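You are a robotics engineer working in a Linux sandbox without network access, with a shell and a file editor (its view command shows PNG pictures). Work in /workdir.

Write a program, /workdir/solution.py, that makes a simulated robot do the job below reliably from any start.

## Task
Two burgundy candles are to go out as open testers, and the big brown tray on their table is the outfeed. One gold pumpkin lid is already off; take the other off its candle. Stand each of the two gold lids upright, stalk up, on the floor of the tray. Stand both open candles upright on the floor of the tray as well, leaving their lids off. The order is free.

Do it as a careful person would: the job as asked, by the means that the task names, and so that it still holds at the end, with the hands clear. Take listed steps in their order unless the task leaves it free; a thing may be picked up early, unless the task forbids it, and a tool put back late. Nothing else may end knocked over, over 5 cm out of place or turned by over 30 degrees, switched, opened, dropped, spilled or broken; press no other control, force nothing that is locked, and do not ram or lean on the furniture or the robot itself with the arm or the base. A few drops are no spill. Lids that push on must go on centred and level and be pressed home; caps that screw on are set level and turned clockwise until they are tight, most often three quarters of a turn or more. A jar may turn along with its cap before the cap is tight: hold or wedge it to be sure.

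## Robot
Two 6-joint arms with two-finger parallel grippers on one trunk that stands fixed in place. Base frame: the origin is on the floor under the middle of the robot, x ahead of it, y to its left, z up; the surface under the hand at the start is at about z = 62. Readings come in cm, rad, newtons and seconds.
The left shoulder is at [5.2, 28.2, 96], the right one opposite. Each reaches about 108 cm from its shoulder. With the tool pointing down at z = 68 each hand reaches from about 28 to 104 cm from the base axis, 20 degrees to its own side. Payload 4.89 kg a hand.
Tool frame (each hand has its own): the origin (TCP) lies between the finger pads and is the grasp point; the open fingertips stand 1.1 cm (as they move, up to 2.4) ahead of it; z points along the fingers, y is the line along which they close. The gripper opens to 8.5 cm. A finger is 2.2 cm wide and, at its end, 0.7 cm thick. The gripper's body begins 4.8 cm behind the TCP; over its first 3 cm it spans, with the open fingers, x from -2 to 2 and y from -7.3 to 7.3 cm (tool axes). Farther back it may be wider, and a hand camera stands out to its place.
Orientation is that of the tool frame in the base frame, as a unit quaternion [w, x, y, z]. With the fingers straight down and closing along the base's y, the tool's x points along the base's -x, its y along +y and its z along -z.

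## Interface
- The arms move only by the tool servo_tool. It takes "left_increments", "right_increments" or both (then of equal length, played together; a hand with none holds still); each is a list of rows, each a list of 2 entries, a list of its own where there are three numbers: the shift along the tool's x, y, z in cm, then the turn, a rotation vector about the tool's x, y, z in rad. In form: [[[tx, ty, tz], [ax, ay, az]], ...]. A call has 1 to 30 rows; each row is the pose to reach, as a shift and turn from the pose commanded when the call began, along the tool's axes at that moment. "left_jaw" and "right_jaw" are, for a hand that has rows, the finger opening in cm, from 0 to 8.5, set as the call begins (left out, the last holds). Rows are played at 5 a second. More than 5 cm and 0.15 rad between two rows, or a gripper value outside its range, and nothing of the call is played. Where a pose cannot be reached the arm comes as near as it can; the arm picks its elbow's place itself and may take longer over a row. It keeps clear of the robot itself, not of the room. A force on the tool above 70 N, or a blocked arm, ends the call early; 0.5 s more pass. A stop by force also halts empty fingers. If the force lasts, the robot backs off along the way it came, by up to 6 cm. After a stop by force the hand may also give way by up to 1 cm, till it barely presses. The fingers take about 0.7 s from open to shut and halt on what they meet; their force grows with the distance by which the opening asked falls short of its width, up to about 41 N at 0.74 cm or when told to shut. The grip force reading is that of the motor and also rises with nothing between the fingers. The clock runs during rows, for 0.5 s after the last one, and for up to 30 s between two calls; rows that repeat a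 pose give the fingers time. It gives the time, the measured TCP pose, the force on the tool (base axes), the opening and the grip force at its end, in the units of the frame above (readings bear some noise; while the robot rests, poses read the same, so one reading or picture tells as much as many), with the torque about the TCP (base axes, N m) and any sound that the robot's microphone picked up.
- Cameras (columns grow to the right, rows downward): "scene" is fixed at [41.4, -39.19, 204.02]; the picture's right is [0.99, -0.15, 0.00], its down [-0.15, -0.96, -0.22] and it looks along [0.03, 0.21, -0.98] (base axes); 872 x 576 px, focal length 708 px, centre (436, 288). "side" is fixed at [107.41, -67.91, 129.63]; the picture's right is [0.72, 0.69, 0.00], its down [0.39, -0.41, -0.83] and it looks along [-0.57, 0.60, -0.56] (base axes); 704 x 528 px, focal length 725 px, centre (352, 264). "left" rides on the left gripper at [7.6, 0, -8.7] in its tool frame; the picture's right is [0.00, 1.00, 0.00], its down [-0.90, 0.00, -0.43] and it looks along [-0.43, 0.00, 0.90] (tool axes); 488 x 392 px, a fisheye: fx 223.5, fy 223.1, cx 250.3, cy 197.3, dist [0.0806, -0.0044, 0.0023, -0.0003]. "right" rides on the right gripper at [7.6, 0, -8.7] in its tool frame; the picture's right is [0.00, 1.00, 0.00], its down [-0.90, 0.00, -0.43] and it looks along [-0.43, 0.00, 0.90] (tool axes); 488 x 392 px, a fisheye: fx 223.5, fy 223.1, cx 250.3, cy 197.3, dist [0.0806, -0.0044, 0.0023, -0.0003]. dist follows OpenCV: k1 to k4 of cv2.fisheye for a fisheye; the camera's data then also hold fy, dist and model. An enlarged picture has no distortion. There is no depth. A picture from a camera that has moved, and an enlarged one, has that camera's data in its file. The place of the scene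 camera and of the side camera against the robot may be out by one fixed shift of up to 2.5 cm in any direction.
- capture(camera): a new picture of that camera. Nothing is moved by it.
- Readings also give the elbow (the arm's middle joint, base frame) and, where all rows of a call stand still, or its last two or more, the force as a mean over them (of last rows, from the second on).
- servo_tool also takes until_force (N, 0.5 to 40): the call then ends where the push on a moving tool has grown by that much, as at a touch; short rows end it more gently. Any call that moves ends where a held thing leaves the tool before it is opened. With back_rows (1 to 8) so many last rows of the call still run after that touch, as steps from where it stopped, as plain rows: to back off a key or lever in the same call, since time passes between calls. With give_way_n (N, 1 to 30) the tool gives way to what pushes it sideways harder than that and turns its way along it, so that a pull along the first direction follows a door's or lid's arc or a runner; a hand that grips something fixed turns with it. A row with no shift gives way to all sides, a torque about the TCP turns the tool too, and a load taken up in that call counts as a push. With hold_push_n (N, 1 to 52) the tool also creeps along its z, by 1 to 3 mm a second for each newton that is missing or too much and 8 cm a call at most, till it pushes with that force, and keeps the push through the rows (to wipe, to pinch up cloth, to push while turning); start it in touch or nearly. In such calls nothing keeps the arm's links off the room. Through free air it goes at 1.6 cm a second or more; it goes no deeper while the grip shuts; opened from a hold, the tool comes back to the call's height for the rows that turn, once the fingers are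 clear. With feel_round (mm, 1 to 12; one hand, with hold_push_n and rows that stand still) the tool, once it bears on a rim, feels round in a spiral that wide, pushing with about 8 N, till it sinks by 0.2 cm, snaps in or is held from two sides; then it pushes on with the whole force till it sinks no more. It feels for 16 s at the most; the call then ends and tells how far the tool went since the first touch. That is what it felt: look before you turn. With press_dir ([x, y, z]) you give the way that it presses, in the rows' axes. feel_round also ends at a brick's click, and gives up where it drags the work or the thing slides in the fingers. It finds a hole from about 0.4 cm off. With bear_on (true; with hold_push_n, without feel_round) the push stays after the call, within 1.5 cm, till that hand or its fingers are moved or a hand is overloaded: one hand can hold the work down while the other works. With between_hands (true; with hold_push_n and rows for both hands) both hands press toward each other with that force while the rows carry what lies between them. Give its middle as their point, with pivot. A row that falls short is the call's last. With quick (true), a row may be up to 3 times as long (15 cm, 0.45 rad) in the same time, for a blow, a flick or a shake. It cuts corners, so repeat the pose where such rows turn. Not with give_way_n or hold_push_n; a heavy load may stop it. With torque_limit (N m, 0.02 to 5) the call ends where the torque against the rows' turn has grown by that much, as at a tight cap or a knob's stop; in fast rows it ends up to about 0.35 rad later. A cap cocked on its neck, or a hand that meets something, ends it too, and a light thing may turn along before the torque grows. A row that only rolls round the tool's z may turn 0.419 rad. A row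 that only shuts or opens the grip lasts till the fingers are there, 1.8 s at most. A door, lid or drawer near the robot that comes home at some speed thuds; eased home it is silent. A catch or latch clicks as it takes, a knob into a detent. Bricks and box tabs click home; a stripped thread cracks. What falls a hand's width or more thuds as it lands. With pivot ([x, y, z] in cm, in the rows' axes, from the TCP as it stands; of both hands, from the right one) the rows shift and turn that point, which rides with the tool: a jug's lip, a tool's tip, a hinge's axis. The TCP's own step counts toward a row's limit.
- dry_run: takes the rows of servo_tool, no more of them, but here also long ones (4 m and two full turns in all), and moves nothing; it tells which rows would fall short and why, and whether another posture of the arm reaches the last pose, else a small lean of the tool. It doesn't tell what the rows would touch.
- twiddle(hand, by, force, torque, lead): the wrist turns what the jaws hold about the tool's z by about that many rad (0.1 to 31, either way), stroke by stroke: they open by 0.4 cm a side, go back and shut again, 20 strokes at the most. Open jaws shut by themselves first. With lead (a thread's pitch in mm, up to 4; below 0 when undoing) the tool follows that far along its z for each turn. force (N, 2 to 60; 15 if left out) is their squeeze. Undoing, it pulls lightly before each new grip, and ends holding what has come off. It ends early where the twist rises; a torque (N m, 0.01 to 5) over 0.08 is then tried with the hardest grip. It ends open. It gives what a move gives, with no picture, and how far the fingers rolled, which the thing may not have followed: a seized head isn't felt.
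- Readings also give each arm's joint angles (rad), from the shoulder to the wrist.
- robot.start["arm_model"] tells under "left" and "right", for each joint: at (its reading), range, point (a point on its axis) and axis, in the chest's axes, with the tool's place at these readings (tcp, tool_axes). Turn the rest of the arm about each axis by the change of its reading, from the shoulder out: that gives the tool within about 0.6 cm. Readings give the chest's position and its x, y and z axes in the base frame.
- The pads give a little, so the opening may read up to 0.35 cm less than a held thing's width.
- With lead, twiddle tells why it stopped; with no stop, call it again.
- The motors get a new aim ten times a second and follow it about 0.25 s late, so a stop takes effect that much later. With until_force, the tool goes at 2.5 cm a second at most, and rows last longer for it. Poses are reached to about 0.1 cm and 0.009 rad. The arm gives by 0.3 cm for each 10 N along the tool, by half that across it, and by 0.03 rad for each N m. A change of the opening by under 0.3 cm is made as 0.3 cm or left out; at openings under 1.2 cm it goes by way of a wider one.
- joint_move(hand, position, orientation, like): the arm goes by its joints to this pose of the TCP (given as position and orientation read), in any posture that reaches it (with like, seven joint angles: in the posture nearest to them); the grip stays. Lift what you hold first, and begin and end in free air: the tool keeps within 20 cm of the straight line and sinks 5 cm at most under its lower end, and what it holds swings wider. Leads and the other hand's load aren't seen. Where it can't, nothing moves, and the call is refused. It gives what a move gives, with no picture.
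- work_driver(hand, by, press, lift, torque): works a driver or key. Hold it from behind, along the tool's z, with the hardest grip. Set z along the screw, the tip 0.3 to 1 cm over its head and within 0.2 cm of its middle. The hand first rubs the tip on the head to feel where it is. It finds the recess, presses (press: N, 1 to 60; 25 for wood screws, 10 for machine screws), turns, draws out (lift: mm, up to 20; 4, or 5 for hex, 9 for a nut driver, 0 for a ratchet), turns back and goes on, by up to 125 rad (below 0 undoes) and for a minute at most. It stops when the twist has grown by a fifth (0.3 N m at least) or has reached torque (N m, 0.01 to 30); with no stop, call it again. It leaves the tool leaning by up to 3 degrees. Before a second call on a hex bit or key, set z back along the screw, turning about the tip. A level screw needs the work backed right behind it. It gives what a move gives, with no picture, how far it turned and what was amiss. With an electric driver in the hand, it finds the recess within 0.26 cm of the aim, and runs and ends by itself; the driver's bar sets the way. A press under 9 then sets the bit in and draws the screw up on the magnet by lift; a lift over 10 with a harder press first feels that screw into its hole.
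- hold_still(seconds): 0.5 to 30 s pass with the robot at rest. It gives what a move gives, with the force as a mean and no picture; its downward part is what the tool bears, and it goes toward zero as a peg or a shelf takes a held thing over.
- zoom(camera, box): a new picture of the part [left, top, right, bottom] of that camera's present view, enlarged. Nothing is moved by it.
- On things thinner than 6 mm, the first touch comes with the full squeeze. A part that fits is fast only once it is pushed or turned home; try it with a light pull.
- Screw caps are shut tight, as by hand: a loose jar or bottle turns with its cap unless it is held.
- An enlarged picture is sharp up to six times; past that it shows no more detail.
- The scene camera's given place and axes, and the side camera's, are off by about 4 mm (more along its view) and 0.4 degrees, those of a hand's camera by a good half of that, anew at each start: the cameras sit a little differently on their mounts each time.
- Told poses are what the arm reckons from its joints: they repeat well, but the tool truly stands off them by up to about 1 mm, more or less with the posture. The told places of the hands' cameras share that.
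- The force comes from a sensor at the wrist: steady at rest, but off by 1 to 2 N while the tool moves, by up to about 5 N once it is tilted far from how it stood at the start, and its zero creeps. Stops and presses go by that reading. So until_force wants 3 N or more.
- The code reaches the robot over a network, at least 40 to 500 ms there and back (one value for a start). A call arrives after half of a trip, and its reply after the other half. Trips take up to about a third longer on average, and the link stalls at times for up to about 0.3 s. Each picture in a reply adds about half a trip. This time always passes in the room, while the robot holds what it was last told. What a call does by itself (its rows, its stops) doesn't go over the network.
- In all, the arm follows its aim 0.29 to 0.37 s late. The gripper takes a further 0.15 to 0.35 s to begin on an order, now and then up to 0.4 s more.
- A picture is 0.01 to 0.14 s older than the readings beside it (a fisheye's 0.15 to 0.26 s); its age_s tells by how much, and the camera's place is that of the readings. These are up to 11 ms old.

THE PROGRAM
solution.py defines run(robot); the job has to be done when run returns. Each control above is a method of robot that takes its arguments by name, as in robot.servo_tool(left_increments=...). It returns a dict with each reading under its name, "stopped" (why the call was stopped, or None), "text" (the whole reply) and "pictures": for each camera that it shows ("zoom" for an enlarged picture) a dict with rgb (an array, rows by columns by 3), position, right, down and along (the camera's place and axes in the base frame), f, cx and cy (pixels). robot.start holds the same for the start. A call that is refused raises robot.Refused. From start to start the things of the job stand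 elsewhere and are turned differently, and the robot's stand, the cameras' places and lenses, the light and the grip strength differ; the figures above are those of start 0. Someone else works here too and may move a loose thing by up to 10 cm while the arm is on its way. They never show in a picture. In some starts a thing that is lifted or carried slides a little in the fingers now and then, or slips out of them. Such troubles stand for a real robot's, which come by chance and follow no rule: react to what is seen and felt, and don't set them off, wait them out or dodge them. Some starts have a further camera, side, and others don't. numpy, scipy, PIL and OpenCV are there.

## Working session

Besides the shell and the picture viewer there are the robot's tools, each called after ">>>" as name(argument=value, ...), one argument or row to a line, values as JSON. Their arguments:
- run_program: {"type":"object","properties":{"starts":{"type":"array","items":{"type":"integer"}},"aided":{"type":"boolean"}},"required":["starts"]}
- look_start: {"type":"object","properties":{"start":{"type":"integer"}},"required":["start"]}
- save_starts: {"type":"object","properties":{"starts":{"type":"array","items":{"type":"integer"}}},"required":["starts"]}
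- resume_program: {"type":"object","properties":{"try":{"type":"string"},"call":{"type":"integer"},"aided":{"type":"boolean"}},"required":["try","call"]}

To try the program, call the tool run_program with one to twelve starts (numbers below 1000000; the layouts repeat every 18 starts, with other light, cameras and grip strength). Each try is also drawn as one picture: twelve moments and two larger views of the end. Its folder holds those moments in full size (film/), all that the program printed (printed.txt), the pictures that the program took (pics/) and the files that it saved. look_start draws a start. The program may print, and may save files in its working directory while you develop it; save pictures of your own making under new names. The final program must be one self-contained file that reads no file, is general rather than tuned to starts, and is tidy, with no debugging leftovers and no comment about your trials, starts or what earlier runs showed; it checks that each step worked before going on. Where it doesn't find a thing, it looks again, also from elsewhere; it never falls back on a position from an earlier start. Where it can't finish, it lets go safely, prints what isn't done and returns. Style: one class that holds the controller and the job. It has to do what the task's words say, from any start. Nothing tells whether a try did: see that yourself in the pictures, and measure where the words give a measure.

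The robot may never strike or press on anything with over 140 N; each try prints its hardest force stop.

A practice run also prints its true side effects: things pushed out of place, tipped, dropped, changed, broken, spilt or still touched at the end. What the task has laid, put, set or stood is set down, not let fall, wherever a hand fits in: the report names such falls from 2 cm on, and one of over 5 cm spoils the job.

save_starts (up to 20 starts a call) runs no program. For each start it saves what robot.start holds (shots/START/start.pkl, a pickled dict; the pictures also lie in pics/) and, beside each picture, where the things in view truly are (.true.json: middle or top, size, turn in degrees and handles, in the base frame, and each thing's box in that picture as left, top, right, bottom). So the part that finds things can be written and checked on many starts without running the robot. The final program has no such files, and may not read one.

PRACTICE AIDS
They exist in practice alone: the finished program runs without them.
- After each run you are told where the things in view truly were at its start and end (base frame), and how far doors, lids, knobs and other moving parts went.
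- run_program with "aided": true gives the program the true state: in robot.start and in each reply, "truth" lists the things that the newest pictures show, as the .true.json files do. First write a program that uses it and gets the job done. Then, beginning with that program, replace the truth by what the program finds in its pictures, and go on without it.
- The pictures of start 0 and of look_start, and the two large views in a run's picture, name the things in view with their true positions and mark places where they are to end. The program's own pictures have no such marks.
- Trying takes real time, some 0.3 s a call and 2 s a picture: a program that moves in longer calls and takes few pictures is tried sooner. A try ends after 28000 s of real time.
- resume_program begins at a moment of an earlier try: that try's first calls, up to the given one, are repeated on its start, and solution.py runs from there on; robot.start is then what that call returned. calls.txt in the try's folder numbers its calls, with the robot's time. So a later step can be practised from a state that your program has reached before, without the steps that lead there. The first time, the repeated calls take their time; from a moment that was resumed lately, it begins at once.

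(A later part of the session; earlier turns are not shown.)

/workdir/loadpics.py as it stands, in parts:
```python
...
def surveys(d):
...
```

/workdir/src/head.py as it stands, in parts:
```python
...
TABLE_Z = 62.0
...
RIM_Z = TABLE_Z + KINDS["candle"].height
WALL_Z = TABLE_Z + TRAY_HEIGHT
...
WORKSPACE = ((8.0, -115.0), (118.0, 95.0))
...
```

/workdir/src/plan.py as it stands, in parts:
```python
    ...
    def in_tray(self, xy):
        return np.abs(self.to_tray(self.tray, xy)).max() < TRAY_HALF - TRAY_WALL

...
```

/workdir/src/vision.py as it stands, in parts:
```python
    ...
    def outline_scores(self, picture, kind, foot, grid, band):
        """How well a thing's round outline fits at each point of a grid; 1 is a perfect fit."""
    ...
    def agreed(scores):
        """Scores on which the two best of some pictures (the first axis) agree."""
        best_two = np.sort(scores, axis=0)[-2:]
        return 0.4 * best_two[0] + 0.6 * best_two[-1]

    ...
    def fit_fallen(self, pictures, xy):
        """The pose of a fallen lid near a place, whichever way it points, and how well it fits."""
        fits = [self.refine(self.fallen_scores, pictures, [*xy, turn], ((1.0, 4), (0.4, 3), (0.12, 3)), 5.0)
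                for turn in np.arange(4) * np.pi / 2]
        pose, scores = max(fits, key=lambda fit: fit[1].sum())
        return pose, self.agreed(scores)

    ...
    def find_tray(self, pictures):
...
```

```bash
cd /workdir && cat > ratios.py <<'EOF'
from loadpics import *
def one(d):
    j,G,C=surveys(d); out=[]
    for g in G[:5]:
        j.tray=j.find_tray(g)
        for k in range(2,len(g)+1,2):
            grid=j.grid(*WORKSPACE,0.5)
            S=j.agreed([[j.outline_scores(p,'lid',foot,grid,1.8) for foot in (TABLE_Z,RIM_Z,WALL_Z)] for p in g[:k]]).max(axis=0)
            for _ in range(3):
                if S.max()<0.27: break
                xy=grid[np.unravel_index(S.argmax(),S.shape)]; u=S.max(); S[np.linalg.norm(grid-xy,axis=2)<9.5]=0
                f=j.fit_fallen(g[:k],xy)[1]; out.append((round(float(f/u),2),round(float(u),2),round(float(f),2),d[5:],g[0]['n'],k,xy.round().tolist(),'T' if j.in_tray(xy) else ''))
    return out
if __name__=='__main__':
    from multiprocessing import Pool
    R=sorted(sum(Pool(2).map(one,sorted(glob.glob('runs/01[1-46]_*'))+['runs/007_start14']),[]))
    pickle.dump(R,open('my/ratios.pkl','wb'))
    print(len(R),np.histogram([r[0] for r in R],np.arange(0.5,2.6,0.1))[0])
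    for r in R:
        if 1.15<r[0]<1.85: print(r)
EOF
time python3 ratios.py | cut -c1-120 | tail -50
```

```text
(1.19, 0.34, 0.41, '014_start125', 148, 2, [74.0, -27.0], 'T')
(1.19, 0.36, 0.43, '012_start37', 168, 2, [66.0, -29.0], 'T')
(1.19, 0.38, 0.45, '011_start52', 64, 2, [58.0, -31.0], 'T')
(1.19, 0.38, 0.45, '013_start112', 194, 2, [58.0, -54.0], 'T')
(1.19, 0.39, 0.46, '011_start52', 75, 2, [58.0, -31.0], 'T')
(1.19, 0.39, 0.46, '013_start112', 226, 2, [58.0, -54.0], 'T')
(1.2, 0.36, 0.44, '011_start41', 180, 2, [64.0, -20.0], 'T')
(1.2, 0.37, 0.44, '014_start117', 116, 2, [72.0, -49.0], 'T')
(1.2, 0.37, 0.45, '013_start114', 114, 2, [51.0, -74.0], 'T')
(1.2, 0.46, 0.55, '011_start46', 152, 4, [57.0, -52.0], 'T')
(1.21, 0.34, 0.41, '016_start220', 2, 2, [94.0, 18.0], '')
(1.24, 0.46, 0.57, '011_start46', 190, 4, [57.0, -52.0], 'T')
(1.25, 0.34, 0.43, '016_start218', 121, 2, [36.0, -28.0], 'T')
(1.25, 0.37, 0.47, '013_start110', 117, 2, [52.0, -31.0], 'T')
(1.25, 0.38, 0.47, '012_start37', 131, 2, [66.0, -29.0], 'T')
(1.27, 0.28, 0.36, '011_start45', 23, 6, [56.0, 20.0], '')
(1.27, 0.34, 0.43, '014_start123', 144, 2, [75.0, -34.0], 'T')
(1.28, 0.35, 0.45, '014_start118', 120, 2, [60.0, -35.0], 'T')
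(1.28, 0.36, 0.46, '014_start124', 195, 2, [57.0, -31.0], 'T')
(1.29, 0.3, 0.38, '014_start124', 88, 2, [64.0, -16.0], 'T')
(1.29, 0.3, 0.39, '014_start122', 112, 2, [88.0, -30.0], 'T')
(1.29, 0.32, 0.41, '014_start117', 116, 2, [61.0, -29.0], 'T')
(1.3, 0.33, 0.42, '013_start108', 114, 2, [53.0, -28.0], 'T')
(1.31, 0.32, 0.42, '013_start108', 143, 2, [53.0, -28.0], 'T')
(1.32, 0.33, 0.43, '013_start111', 116, 2, [58.0, -30.0], 'T')
(1.33, 0.35, 0.47, '013_start112', 79, 2, [78.0, -44.0], 'T')
(1.34, 0.3, 0.4, '013_start112', 119, 2, [58.0, -54.0], 'T')
(1.34, 0.3, 0.4, '014_start124', 55, 2, [65.0, -16.0], 'T')
(1.34, 0.36, 0.48, '013_start112', 226, 2, [78.0, -44.0], 'T')
(1.34, 0.41, 0.55, '016_start216', 2, 2, [66.0, 3.0], '')
(1.35, 0.33, 0.45, '012_start36', 118, 2, [53.0, -28.0], 'T')
(1.35, 0.34, 0.47, '014_start121', 113, 2, [60.0, -35.0], 'T')
(1.35, 0.35, 0.47, '012_start46', 136, 2, [60.0, -36.0], 'T')
(1.35, 0.35, 0.47, '013_start112', 194, 2, [78.0, -44.0], 'T')
(1.35, 0.39, 0.53, '012_start49', 2, 2, [74.0, 6.0], '')
(1.36, 0.34, 0.47, '013_start112', 119, 2, [78.0, -44.0], 'T')
(1.39, 0.28, 0.39, '011_start45', 23, 4, [56.0, 20.0], '')
(1.39, 0.34, 0.48, '014_start121', 113, 2, [77.0, -35.0], 'T')
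(1.43, 0.33, 0.47, '016_start220', 146, 2, [62.0, -38.0], 'T')
(1.44, 0.35, 0.5, '014_start118', 120, 2, [46.0, -31.0], 'T')
(1.45, 0.29, 0.42, '014_start123', 144, 2, [59.0, -35.0], 'T')
(1.48, 0.45, 0.66, '011_start52', 87, 4, [72.0, -4.0], '')
(1.52, 0.44, 0.68, '011_start52', 75, 4, [72.0, -4.0], '')
(1.53, 0.44, 0.67, '011_start52', 24, 4, [72.0, -4.0], '')
(1.56, 0.29, 0.45, '011_start52', 87, 4, [56.0, -22.0], 'T')
(1.59, 0.28, 0.45, '011_start52', 75, 4, [56.0, -22.0], 'T')
(1.71, 0.27, 0.47, '012_start37', 24, 4, [90.0, -14.0], '')
(1.74, 0.28, 0.48, '012_start37', 131, 6, [90.0, -14.0], '')
(1.76, 0.38, 0.67, '016_start222', 24, 6, [62.0, -48.0], '')
(1.79, 0.27, 0.49, '012_start37', 24, 6, [90.0, -14.0], '')
real	1m0.818s
user	1m48.234s
sys	0m4.055s
```

```bash
cd /workdir && ls && wc -l src/* && cat src/head.py src/vision.py
```

```text
build.sh
cmpfit.py
data.py
dropdata.py
e1.py
ed.py
expbase.py
fallfit.py
falltest.py
headtest.py
loadpics.py
mont.py
my
old
overtest.py
pics
plantest.py
ratios.py
replay.py
runs
shots
showfallen.py
showsurv.py
slides.py
solution.py
src
start0
stats.py
summ.py
survtest.py
sweep.py
traytest.py
tri.py
uprightfit.py
vis1.py
vistest.py
worst.py
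   36 src/aided.py
   53 src/devtail.py
   78 src/exp_drop.py
  115 src/head.py
  245 src/job.py
   91 src/motion.py
  192 src/plan.py
    4 src/tail.py
  213 src/vision.py
 1027 total
"""Stand two open candles and their two pumpkin lids on the floor of the brown tray.

Both hand cameras survey the table. Each thing is then sighted again from close by,
picked (a lid by its stalk, a candle by a pinch on its wall) and lowered into a free
quarter of the tray until it is felt to stand. What no single arm can bring to the tray
is passed on by way of a bare spot of the table. After any setback the hands are emptied
and the table is surveyed again; a lid that has tipped over is taken by its edge and stood
up first. Units: cm, rad, N, in the base frame.
"""
from itertools import permutations, product
from types import SimpleNamespace

import cv2
import numpy as np
from scipy.spatial.transform import Rotation

UP = np.array([0.0, 0.0, 1.0])
SIDES = {"left": 1, "right": -1}

# The table and the tray.
TABLE_Z = 62.0
TRAY_FLOOR = 0.4
TRAY_HEIGHT = 10.5
TRAY_HALF = 19.5
TRAY_WALL = 1.5
QUARTERS = ((1, 1), (1, -1), (-1, 1), (-1, -1))

# The things, all round and of about one width. A fallen lid rests on its dome and stalk.
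RADIUS = 5.4
OUTLINE_RADIUS = 5.2
FALLEN = "fallen lid"
FALLEN_TILT = np.radians(135.0)
FALLEN_Z = 4.9

# How each kind of thing is seen and handled.
#   outline_z     height of the round outline that is seen from above
#   pinch         where the fingers take hold: outward and upward from the middle of the foot
#                 or, on a fallen lid, across and along the fingers from that of the underside
#   jaw, hover    opening and height of the approach
#   held          range of the openings that a good grip gives
#   headroom      room left under the thing while it is carried
#   pitches, rolls, landing_roll   leans of the hand in degrees, the best first
#   ..._cost      what the planner charges for each rad of lean and each cm of carrying
KINDS = {
    "lid": SimpleNamespace(
        height=7.0, body_height=4.2, outline_z=1.0, max_weight=3.0, pinch=(0.0, 6.6),
        jaw=4.0, hover=4.5, held=(1.2, 2.6), sides=(1,), headroom=4.0, landing_roll=0,
        pitches=(0, 8, 16, 24, 30), pitch_cost=20.0, rolls=(0,), roll_cost=0.0, carry_cost=0.0),
    "candle": SimpleNamespace(
        height=7.8, body_height=7.8, outline_z=7.8, max_weight=10.0, pinch=(5.1, 8.5),
        jaw=3.0, hover=4.5, held=(0.15, 1.0), sides=(1, -1), headroom=5.0, landing_roll=0,
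        pitches=(0, 8, 16), pitch_cost=40.0, rolls=(0, 6), roll_cost=60.0, carry_cost=0.1),
    FALLEN: SimpleNamespace(
        height=8.8, body_height=8.8, max_weight=3.0, pinch=(2.4, 3.1),
        jaw=6.5, hover=7.0, held=(2.5, 5.5), sides=(1, -1), headroom=4.0, landing_roll=-62,
        pitches=(0, 16, -16), pitch_cost=20.0, rolls=(30, 20, 10, 0), roll_cost=15.0),
}
RIM_Z = TABLE_Z + KINDS["candle"].height
WALL_Z = TABLE_Z + TRAY_HEIGHT

# The arms: base axis (x, |y|), shoulder height, links, and the limits of easy reach.
ARM_BASE = (6.0, 42.0)
SHOULDER_Z = 96.0
WRIST_OFFSET = 13.4
WRIST_LINK = 10.0
TOOL_LENGTH = 24.2
MAX_STRETCH = 80.3
MIN_RADIUS = 32.0
TRUNK_X = 17.5

# The hand in its tool frame, with spheres (x, y, z, radius) round it; FINGER_SPREAD is how
# far each sphere moves along y for each cm that the fingers open.
FULL_JAW = 8.5
EMPTY_WIDTH = 0.12
TIP_AHEAD = 2.35
FINGER_HALF = 1.1
HAND_SPHERES = np.array([
    [0, 0.2, 1.3, 1.2], [0, -0.2, 1.3, 1.2], [0, 2.6, -2.8, 1.6], [0, -2.6, -2.8, 1.6],
    [0, 5.7, -7.0, 1.8], [0, -5.7, -7.0, 1.8], [8.2, 0, -9.8, 3.0], [-5.0, 0, -11.0, 3.0],
    [0, 0, -12.0, 4.5], [0, 0, -18.0, 4.5], [0, 0, -25.0, 6.5]])
FINGER_SPREAD = np.array([0.5, -0.5, 0.35, -0.35] + [0.0] * 7)

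# Places from which the hands survey the table; an idle hand waits at the first.
STATIONS = ({"left": (56.0, 38.0, 130.0), "right": (56.0, -38.0, 130.0)},
            {"left": (70.0, 10.0, 122.0), "right": (70.0, -56.0, 122.0)},
            {"left": (44.0, 52.0, 124.0), "right": (44.0, -14.0, 124.0)})
STATION_PITCH = 0.06

# Where and how the hands work: the area searched, and the place that both reach best.
WORKSPACE = ((8.0, -115.0), (118.0, 95.0))
SHARED_REACH = (60.0, 0.0)
TRAVEL_Z = TABLE_Z + 22.0
YAWS = np.radians(np.arange(-100, 101, 10))

# Least scores of an outline, most that a thing can sag in the fingers, and limits of patience.
MIN_FIT = 0.3
MIN_FALLEN_FIT = 0.38
MAX_SAG = 6.0
MAX_ROUNDS = 12
MAX_ATTEMPTS = 4


class CandleJob:
    """Controller and job. A step that fails its check raises RuntimeError."""

    def __init__(self, robot):
        self.robot = robot
        self.state = robot.start
        self.white = {}
        self.tray = None
        self.things = []
        self.table_spots = None
        self.load = None
        self.attempts = []

    # ------------------------------------------------------------------ vision

    @staticmethod
    def project(picture, points):
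        """Pixel places of points in a picture of a hand's fisheye camera."""
        offsets = points - picture["position"]
        x, y, z = (offsets @ picture[axis] for axis in ("right", "down", "along"))
        off_axis = np.hypot(x, y) + 1e-9
        angle = np.arctan2(off_axis, z)
        scale = angle * (1 + sum(k * angle ** (2 * i + 2) for i, k in enumerate(picture["dist"]))) / off_axis
        return picture["cx"] + picture["f"] * x * scale, picture["cy"] + picture["fy"] * y * scale

    @staticmethod
    def table_colour(rgb):
        """The colour of the white table: the least yellow of the bright, unclipped pixels."""
        pixels = rgb[::3, ::3].reshape(-1, 3)
        pixels = pixels[pixels.max(axis=1) < 250]
        pixels = pixels[pixels.min(axis=1) >= np.percentile(pixels.min(axis=1), 75)]
        blueness = pixels[:, 2] / (pixels[:, 0] + 1.0)
        return np.median(pixels[blueness >= np.percentile(blueness, 60)], axis=0)

    def look(self, hand, rebalance=False):
        """A picture from a hand's camera, with maps (0 to 1) of what each pixel looks like."""
        picture = dict(self.robot.capture(camera=hand)["pictures"][hand])
        rgb = picture["rgb"].astype(np.float32)
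        if rebalance or hand not in self.white:
            self.white[hand] = self.table_colour(rgb)
        rgb = cv2.GaussianBlur(rgb, (0, 0), 0.8) / self.white[hand]
        logs = np.log(rgb + 0.03)
        red, yellow, bright = logs[..., 0] - logs[..., 1], logs[..., 1] - logs[..., 2], rgb.max(axis=2)

        def ramp(values, zero, one):
            return np.clip((values - zero) / (one - zero), 0, 1)

        lit = ramp(bright, 0.04, 0.08)
        picture["candle"] = ramp(red, 0.15, 0.35) * ramp(red - 1.7 * yellow, 0.0, 0.2) * lit
        picture["lid"] = ramp(yellow, 0.04, 0.26) * ramp(red, 0.3, 0.16) * ramp(bright, 0.15, 0.3)
        picture["tray"] = ramp(red, 0.12, 0.28) * lit
        picture["table"] = ramp(np.hypot(red, yellow), 0.12, 0.06) * ramp(bright, 0.45, 0.6)
        shade = logs.mean(axis=2)
        picture["glitter"] = np.abs(shade - cv2.GaussianBlur(shade, (0, 0), 2.0))
        return picture

    def sample(self, picture, name, xy, z):
        """A map's values at points of the room; xy has the shape (rows, columns, 2)."""
        points = np.dstack([xy, np.broadcast_to(z, xy.shape[:2])])
        u, v = (a.astype(np.float32) for a in self.project(picture, points))
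        return cv2.remap(picture[name].astype(np.float32), u, v, cv2.INTER_LINEAR)

    @staticmethod
    def grid(low, high, cell):
        return np.dstack(np.meshgrid(*(np.arange(a, b, cell) for a, b in zip(low, high)), indexing="ij"))

    def outline_scores(self, picture, kind, foot, grid, band):
        """How well a thing's round outline fits at each point of a grid; 1 is a perfect fit."""
        spec = KINDS[kind]
        cell = grid[1, 0, 0] - grid[0, 0, 0]
        reach = np.arange(-int(8.0 / cell), int(8.0 / cell) + 1) * cell
        beyond = np.hypot(*np.meshgrid(reach, reach)) - OUTLINE_RADIUS

        def mean_over(plan, weights):
            return cv2.filter2D(plan, -1, weights / weights.sum(), borderType=cv2.BORDER_CONSTANT)

        plan = self.sample(picture, kind, grid, foot + spec.outline_z)
        near = np.maximum(band - np.abs(beyond), 0)
        scores = mean_over(plan, near * (beyond < 0)) - mean_over(plan, near * (beyond > 0))
        middle = 1.0 * (beyond < -1.5)
        if kind == "lid":
            glitter = self.sample(picture, "glitter", grid, foot + spec.outline_z)
            return scores * np.clip(mean_over(glitter, middle) / 0.03, 0, 1)
        return scores * np.clip(mean_over(plan, middle) / 0.7, 0, 1)

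    @staticmethod
    def agreed(scores):
        """Scores on which the two best of some pictures (the first axis) agree."""
        best_two = np.sort(scores, axis=0)[-2:]
        return 0.4 * best_two[0] + 0.6 * best_two[-1]

    def find_upright(self, pictures, kind, feet):
        """The things of a kind that stand at one of some heights, the clearest first."""
        grid = self.grid(*WORKSPACE, 0.5)
        scores = self.agreed([[self.outline_scores(picture, kind, foot, grid, 1.8) for foot in feet]
                              for picture in pictures])
        found = []
        while scores.max() > MIN_FIT:
            level, row, column = np.unravel_index(scores.argmax(), scores.shape)
            found.append(self.new_thing(kind, grid[row, column], feet[level]))
            scores[:, np.linalg.norm(grid - grid[row, column], axis=2) < 9.5] = 0
        return found

    def new_thing(self, kind, xy, foot, heading=0.0):
        """A thing as found; what is raised stands on the tray's wall or on a candle."""
        if foot > TABLE_Z:
            foot = WALL_Z if self.to_wall(xy) < 3.0 else RIM_Z
        else:
            foot = self.ground(xy)
        return SimpleNamespace(kind=kind, xy=xy, foot=foot, heading=heading, settled=False)

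    def find_things(self, pictures):
        """The lids and candles; a lid at the height of a rim stands for its hidden candle too."""
        lids, candles = [], self.find_upright(pictures, "candle", (TABLE_Z,))[:2]
        for lid in self.find_upright(pictures, "lid", (TABLE_Z, RIM_Z, WALL_Z)):
            if lid.foot == RIM_Z and not any(self.rests_on(lid, candle) for candle in candles):
                if len(candles) == 2:
                    continue
                candles.append(self.new_thing("candle", lid.xy, TABLE_Z))
            lids.append(lid)
            if len(lids) == 2:
                break
        for _ in range(2 - len(lids)):
            lids += self.find_fallen(pictures, lids)
        return lids + candles

    def fallen_scores(self, picture, poses, band):
        """How well a fallen lid, half a flattened ball, fits in each of some poses (x, y, heading)."""
        tilts = np.full(len(poses), FALLEN_TILT)
        axes = Rotation.from_euler("ZY", np.c_[poses[:, 2], tilts]).apply(UP)[:, None]
        middles = np.c_[poses[:, :2], np.full(len(poses), TABLE_Z + FALLEN_Z + 0.2)][:, None]
        turns = np.linspace(0, 2 * np.pi, 20, endpoint=False)[:, None]
        normals = np.cross(middles - picture["position"],
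                           np.cos(turns) * picture["right"] + np.sin(turns) * picture["down"])
        normals /= np.linalg.norm(normals, axis=2, keepdims=True)
        axial = (normals * axes).sum(axis=2, keepdims=True)
        radial = OUTLINE_RADIUS * (normals - axial * axes)
        axial = KINDS["lid"].body_height * np.maximum(axial, 0)
        outline = middles + ((OUTLINE_RADIUS * radial + KINDS["lid"].body_height * axial * axes)
                             / np.sqrt((radial ** 2).sum(axis=2, keepdims=True) + axial ** 2))
        return self.edge_scores(picture, "lid", outline, normals, band)

    def edge_scores(self, picture, name, outlines, normals, band):
        """How much more of a map there is just inside each of some outlines than just outside."""
        scores = 0.0
        for offset, way in product((band / 3, band), (1, -1)):
            points = outlines - way * offset * normals
            values = self.sample(picture, name, points[..., :2], points[..., 2])
            scores = scores + way * values.mean(axis=1) / 2
        return scores

    @staticmethod
    def refine(scorer, pictures, guess, stages, lever):
        """The best pose (x, y, turn) near a guess, from coarse to fine, and its score in each picture."""
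        pose = np.array(guess, float)
        for step, count in stages:
            steps = np.arange(-count, count + 1) * step
            poses = pose + np.stack(np.meshgrid(steps, steps, steps / lever), axis=-1).reshape(-1, 3)
            scores = np.array([scorer(picture, poses, max(1.0, 1.8 * step)) for picture in pictures])
            best = scores.sum(axis=0).argmax()
            pose = poses[best]
        return pose, scores[:, best]

    def fit_fallen(self, pictures, xy):
        """The pose of a fallen lid near a place, whichever way it points, and how well it fits."""
        fits = [self.refine(self.fallen_scores, pictures, [*xy, turn], ((1.0, 4), (0.4, 3), (0.12, 3)), 5.0)
                for turn in np.arange(4) * np.pi / 2]
        pose, scores = max(fits, key=lambda fit: fit[1].sum())
        return pose, self.agreed(scores)

    def find_fallen(self, pictures, lids):
        """The best fitting fallen lid away from the lids given, as a list of one or none."""
        places = self.grid(*WORKSPACE, 2.0).reshape(-1, 2)
        for lid in lids:
            places = places[np.linalg.norm(places - lid.xy, axis=1) > 8.0]
        poses = np.array([np.c_[places, np.full(len(places), turn)] for turn in np.arange(8) * np.pi / 4])
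        scores = self.agreed([[self.fallen_scores(picture, row, 2.4) for row in poses] for picture in pictures])
        pose, fit = self.fit_fallen(pictures, places[scores.max(axis=0).argmax()])
        return [self.new_thing(FALLEN, pose[:2], TABLE_Z, pose[2])] if fit > MIN_FALLEN_FIT else []

    def tray_scores(self, picture, trays, band):
        """How well the tray's outline fits in each of some poses (x, y, yaw); 1 is perfect."""
        angles = trays[:, 2:] + np.repeat(np.arange(4) * np.pi / 2, 12)
        along = np.tile(np.linspace(-0.85, 0.85, 12), 4)[:, None]
        normals = np.dstack([np.cos(angles), np.sin(angles), np.zeros_like(angles)])
        outlines = trays[:, None] * [1, 1, 0] + TRAY_HALF * (normals + along * np.cross(UP, normals))
        # A wall whose outside faces the camera ends at its foot, any other at its top.
        faces = ((picture["position"] - outlines) * normals).sum(axis=2) > 0
        outlines[..., 2] = np.where(faces, TABLE_Z + 0.5, WALL_Z)
        return self.edge_scores(picture, "tray", outlines, normals, band)

    def fit_tray(self, pictures, guess):
        tray, scores = self.refine(self.tray_scores, pictures, guess, ((2.0, 6), (0.7, 3), (0.2, 3)), 25.0)
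        return tray, self.agreed(scores)

    def find_tray(self, pictures):
        grid = self.grid(*WORKSPACE, 1.0)
        best, best_score = None, MIN_FIT
        for picture in pictures:
            brown = self.sample(picture, "tray", grid, WALL_Z) > 0.5
            _, labels, stats, _ = cv2.connectedComponentsWithStats(brown.astype(np.uint8))
            for label in 1 + np.flatnonzero(stats[1:, cv2.CC_STAT_AREA] > TRAY_HALF ** 2):
                middle, _, angle = cv2.minAreaRect(grid[labels == label].astype(np.float32))
                tray, score = self.fit_tray(pictures, [*middle, np.radians(angle)])
                if score > best_score:
                    best, best_score = tray, score
        return best

    def find_table_spots(self, pictures):
        """Places with bare table all round them, none farther off than a thing or the tray."""
        grid = self.grid(*WORKSPACE, 1.0)
        bare = np.sum([self.sample(picture, "table", grid, TABLE_Z) > 0.5 for picture in pictures], axis=0)
        bare = np.pad(bare > len(pictures) / 2, 1).astype(np.uint8)
        margin = cv2.distanceTransform(bare, cv2.DIST_L2, 5)[1:-1, 1:-1]
        far_x = max([self.tray[0]] + [thing.xy[0] for thing in self.things])
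        return grid[::3, ::3][((margin > RADIUS + 2.5) & (grid[..., 0] < far_x))[::3, ::3]]

    def locate(self, picture, thing, foot):
        """Where near its last place a thing at this height fits best in a close picture, and how well."""
        grid = self.grid(thing.xy - 20.0, thing.xy + 20.0, 0.1)
        scores = self.outline_scores(picture, thing.kind, foot, grid, 1.4)
        scores[np.linalg.norm(grid - thing.xy, axis=2) > 12.0] = 0
        for other in self.things:
            if other is not thing and other.kind == thing.kind:
                scores[np.linalg.norm(grid - other.xy, axis=2) < 7.0] = 0
        return grid[np.unravel_index(scores.argmax(), scores.shape)], scores.max()
```

```bash
cd /workdir && cat src/job.py src/tail.py
```

```text
    # ------------------------------------------------------ keeping track of things

    def survey(self, least_stations):
        """Find the tray and the things, from further stations until all are accounted for."""
        pictures, things = [], None
        for count, station in enumerate(STATIONS, 1):
            self.take_station(station, SIDES)
            pictures += [self.look(hand, rebalance=True) for hand in SIDES]
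            tray = self.find_tray(pictures)
            if tray is not None:
                self.follow_tray(tray)
                things = self.find_things(pictures)
                if count >= least_stations and sum(thing.kind != FALLEN for thing in things) == 4:
                    break
        self.take_station(STATIONS[0], SIDES)
        if things is None:
            raise RuntimeError("the tray is not to be seen")
        for thing in things:
            thing.settled = thing.foot < RIM_Z and self.in_tray(thing.xy) and any(
                old.settled and old.kind == thing.kind and np.linalg.norm(old.xy - thing.xy) < 3.0
                for old in self.things)
        self.things = things
        self.table_spots = self.find_table_spots(pictures)

    def follow_tray(self, tray):
        """Take on a new pose of the tray; what stands in it has gone along."""
        if self.tray is not None:
            tray[2] -= np.pi / 2 * np.round((tray[2] - self.tray[2]) / (np.pi / 2))
            for thing in self.things:
                if self.in_tray(thing.xy):
                    thing.xy = self.from_tray(tray, self.to_tray(self.tray, thing.xy))
        self.tray = tray

    def tray_has_moved(self):
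        """Look at the tray with both hands, and follow it if it fits clearly better elsewhere."""
        pictures = [self.look(hand) for hand in SIDES]
        tray, fit = self.fit_tray(pictures, self.tray)
        old_fit = self.agreed([self.tray_scores(picture, self.tray[None], 1.0)[0] for picture in pictures])
        shift = np.linalg.norm(tray[:2] - self.tray[:2]) + 12.0 * abs(tray[2] - self.tray[2])
        moved = shift > 2.0 and fit > max(old_fit + 0.1, MIN_FIT)
        if moved:
            self.follow_tray(tray)
        return moved

    def sight(self, hand, thing):
        """Place a thing anew from close by; tell how far it is from where it was thought to be."""
        picture = self.look(hand)
        if thing.kind == FALLEN:
            pose, fit = self.fit_fallen([picture], thing.xy)
            xy, thing.heading = pose[:2], pose[2]
        else:
            xy, fit = self.locate(picture, thing, thing.foot)
        if fit < MIN_FIT - 0.1 * self.in_tray(xy):
            raise RuntimeError(f"the {thing.kind} is not where it was seen")
        if thing.kind == "lid" and thing.foot < RIM_Z and self.locate(picture, thing, RIM_Z)[1] > fit + 0.1:
            raise RuntimeError("the lid stands higher than it seemed to")
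        shift = xy - thing.xy
        for other in [t for t in self.things if t is thing or self.rests_on(thing, t)]:
            other.xy = other.xy + shift
        return np.linalg.norm(shift)

    # ---------------------------------------------------------------- handling

    def weight(self, hand):
        """Downward force on a hand at rest."""
        self.state = self.robot.hold_still(seconds=0.6)
        return -self.state[hand + "_mean force"][2]

    def holding(self):
        return self.load is not None and self.state[self.load.hand + "_width"] > EMPTY_WIDTH

    def check_held(self):
        if not self.holding():
            raise RuntimeError(f"the {self.load.thing.kind} is not in the fingers")

    def pick_pose(self, thing, grip):
        return self.tool_pose(thing.kind, thing.xy, thing.foot, grip.side, grip.yaw, grip.pitch, grip.roll)

    def landing_pose(self, thing, plan):
        grip = plan.grip
        return self.tool_pose(thing.kind, plan.xy, plan.foot, grip.side, plan.yaw, grip.pitch, plan.roll)

    def approach(self, thing, grip):
        """Bring the open fingers just over a thing; False if it now stands elsewhere."""
        spec, planned_xy, planned_heading = KINDS[thing.kind], thing.xy, thing.heading
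        for look in range(5):
            position, rotation = self.pick_pose(thing, grip)
            position[2] = position[2] + spec.hover if look else TRAVEL_Z
            self.move({grip.hand: (position, rotation)}, jaw=spec.jaw)
            shift = self.sight(grip.hand, thing)
            if np.linalg.norm(thing.xy - planned_xy) > 2.5 or np.cos(thing.heading - planned_heading) < 0.94:
                self.move_to_height(grip.hand, TRAVEL_Z)
                return False
            if look and shift < 0.5:
                return True
        raise RuntimeError(f"the {thing.kind} does not keep its place")

    def pick(self, thing, grip):
        """Feel down to a thing, pinch it, lift it a little and weigh it."""
        hand, spec = grip.hand, KINDS[thing.kind]
        position, rotation = self.pick_pose(thing, grip)
        self.move({hand: (np.append(position[:2], self.height(hand)), rotation)})
        empty = self.weight(hand)
        if self.feel_down(hand, position, rotation, step=0.4):
            if self.height(hand) > position[2] + 1.0:
                raise RuntimeError(f"the fingers met something above the {thing.kind}")
            self.move_to_height(hand, self.height(hand) + 0.25)
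        self.set_jaw(hand, 0.0)
        if not spec.held[0] < self.state[hand + "_width"] < spec.held[1]:
            self.set_jaw(hand, max(spec.jaw, self.state[hand + "_width"] + 0.5))
            raise RuntimeError(f"the fingers did not close on the {thing.kind} as they should")
        origin = SimpleNamespace(grip=grip, xy=thing.xy, foot=thing.foot, yaw=grip.yaw,
                                 roll=grip.roll if thing.kind == FALLEN else grip.landing_roll)
        self.load = SimpleNamespace(hand=hand, thing=thing, empty=empty, origin=origin)
        self.move_to_height(hand, self.height(hand) + 1.2, step=0.5)
        if self.weight(hand) - empty > spec.max_weight:
            raise RuntimeError(f"the {thing.kind} does not come free")
        self.check_held()

    def carry(self, thing, plan):
        """Lift the held thing clear of all that is on its way and bring it over its spot."""
        hand = plan.grip.hand
        position, rotation = self.landing_pose(thing, plan)
        way = np.linspace(self.pose(hand)[0][:2], plan.xy, 40)
        tops = [WALL_Z] + [
            other.foot + KINDS[other.kind].height for other in self.things
            if other is not thing and np.linalg.norm(way - other.xy, axis=1).min() < 2 * RADIUS + 10.0]
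        position[2] += max(tops) + KINDS[thing.kind].headroom - plan.foot
        self.move_to_height(hand, max(position[2], self.height(hand)))
        self.move({hand: (position, rotation)}, step=3.5)
        self.check_held()

    def set_down(self, thing, plan):
        """Lower the held thing until it stands, let go and rise."""
        hand = plan.grip.hand
        position, rotation = self.landing_pose(thing, plan)
        touched = (self.feel_down(hand, position + 1.6 * UP, rotation, step=0.5, force=5.0)
                   or self.feel_down(hand, position - 3.5 * UP, rotation, step=0.2))
        self.check_held()
        # A thing that has swung in the fingers touches early, and rights itself under a light push.
        if 1.0 < self.height(hand) - position[2] < MAX_SAG:
            touched = self.feel_down(hand, position - 1.0 * UP, rotation, step=0.2, force=10.0)
            self.check_held()
        if not touched or self.height(hand) > position[2] + MAX_SAG:
            raise RuntimeError(f"the {thing.kind} did not come to stand at the expected height")
        self.release()
        thing.xy, thing.foot = plan.xy, plan.foot

    def release(self):
        """Hand a thing's weight over to the ground, open the fingers, draw them clear and rise."""
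        hand = self.load.hand
        for _ in range(8):
            if self.weight(hand) - self.load.empty < 1.5:
                break
            self.move_to_height(hand, self.height(hand) - 0.15)
        else:
            raise RuntimeError(f"the {self.load.thing.kind} still hangs in the fingers")
        position, rotation = self.pose(hand)
        fingers = rotation.apply(UP)
        under_it = fingers[2] > -0.7
        self.set_jaw(hand, FULL_JAW if under_it else KINDS[self.load.thing.kind].jaw)
        self.load = None
        if under_it:
            self.move({hand: (position - 10.0 * fingers * [1, 1, 0], rotation)}, step=1.5)
        self.move_to_height(hand, TRAVEL_Z)

    def transfer(self, thing, plan):
        """Move one thing as planned, and see that it stands where it should."""
        hand = plan.grip.hand
        self.attempts.append(SimpleNamespace(kind=thing.kind, xy=thing.xy, grip=plan.grip))
        self.take_station(STATIONS[0], [other for other in SIDES if other != hand])
        if not self.approach(thing, plan.grip):
            return
        self.pick(thing, plan.grip)
        self.carry(thing, plan)
        if plan.quarter and self.tray_has_moved():
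            plan = self.into_tray(thing, [plan.grip], plan.quarter)
            if plan is None:
                raise RuntimeError("the tray was moved out of this hand's reach")
            self.carry(thing, plan)
        self.set_down(thing, plan)
        if thing.kind == FALLEN:
            thing.kind = "lid"
        elif self.sight(hand, thing) > 2.5:
            raise RuntimeError(f"the {thing.kind} does not stand where it was set down")
        thing.settled = self.in_tray(thing.xy)

    def put_back(self):
        """Set the held thing down where it came from or, failing that, straight below the hand."""
        hand, thing, origin = self.load.hand, self.load.thing, self.load.origin
        try:
            if np.linalg.norm(self.pose(hand)[0] - self.landing_pose(thing, origin)[0]) > 2.5:
                self.carry(thing, origin)
            self.set_down(thing, origin)
        except RuntimeError:
            if self.holding():
                position, rotation = self.pose(hand)
                position[2] = TABLE_Z + KINDS[thing.kind].pinch[1] - 1.0
                if not self.feel_down(hand, position, rotation, step=0.4):
                    raise RuntimeError(f"there is nothing under the {thing.kind} to stand it on")
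                self.release()

    def clear_hands(self):
        """Empty the hands without letting anything fall, and raise them off the table."""
        if self.holding():
            self.put_back()
        self.load = None
        for hand in SIDES:
            if self.height(hand) < TRAVEL_Z - 0.5:
                self.move_to_height(hand, TRAVEL_Z)

    # --------------------------------------------------------------------- job

    def work(self):
        """Move things as long as there is one to move; tell whether there was any."""
        for count in range(4 * MAX_ATTEMPTS):
            thing, plan = self.next_transfer()
            if thing is None:
                return count > 0
            self.transfer(thing, plan)
        return True

    def run(self):
        """Survey and work by turns, until a survey shows nothing more that can be done."""
        setbacks = 0
        for rounds_left in reversed(range(MAX_ROUNDS)):
            try:
                self.clear_hands()
                self.survey(least_stations=1 + setbacks // 2)
                if not rounds_left or not self.work():
                    break
            except (RuntimeError, self.robot.Refused) as setback:
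                print(f"Setback: {setback}.")
                setbacks += 1
        self.report()

    def report(self):
        missing = {kind: 2 - sum(t.kind == kind and t.settled for t in self.things)
                   for kind in ("lid", "candle")}
        for kind, count in missing.items():
            if count:
                print(f"Not done: {count} of the two {kind}s could not be stood in the tray.")
        if not any(missing.values()):
            print("Done: both lids and both open candles stand in the tray.")


def run(robot):
    CandleJob(robot).run()
```

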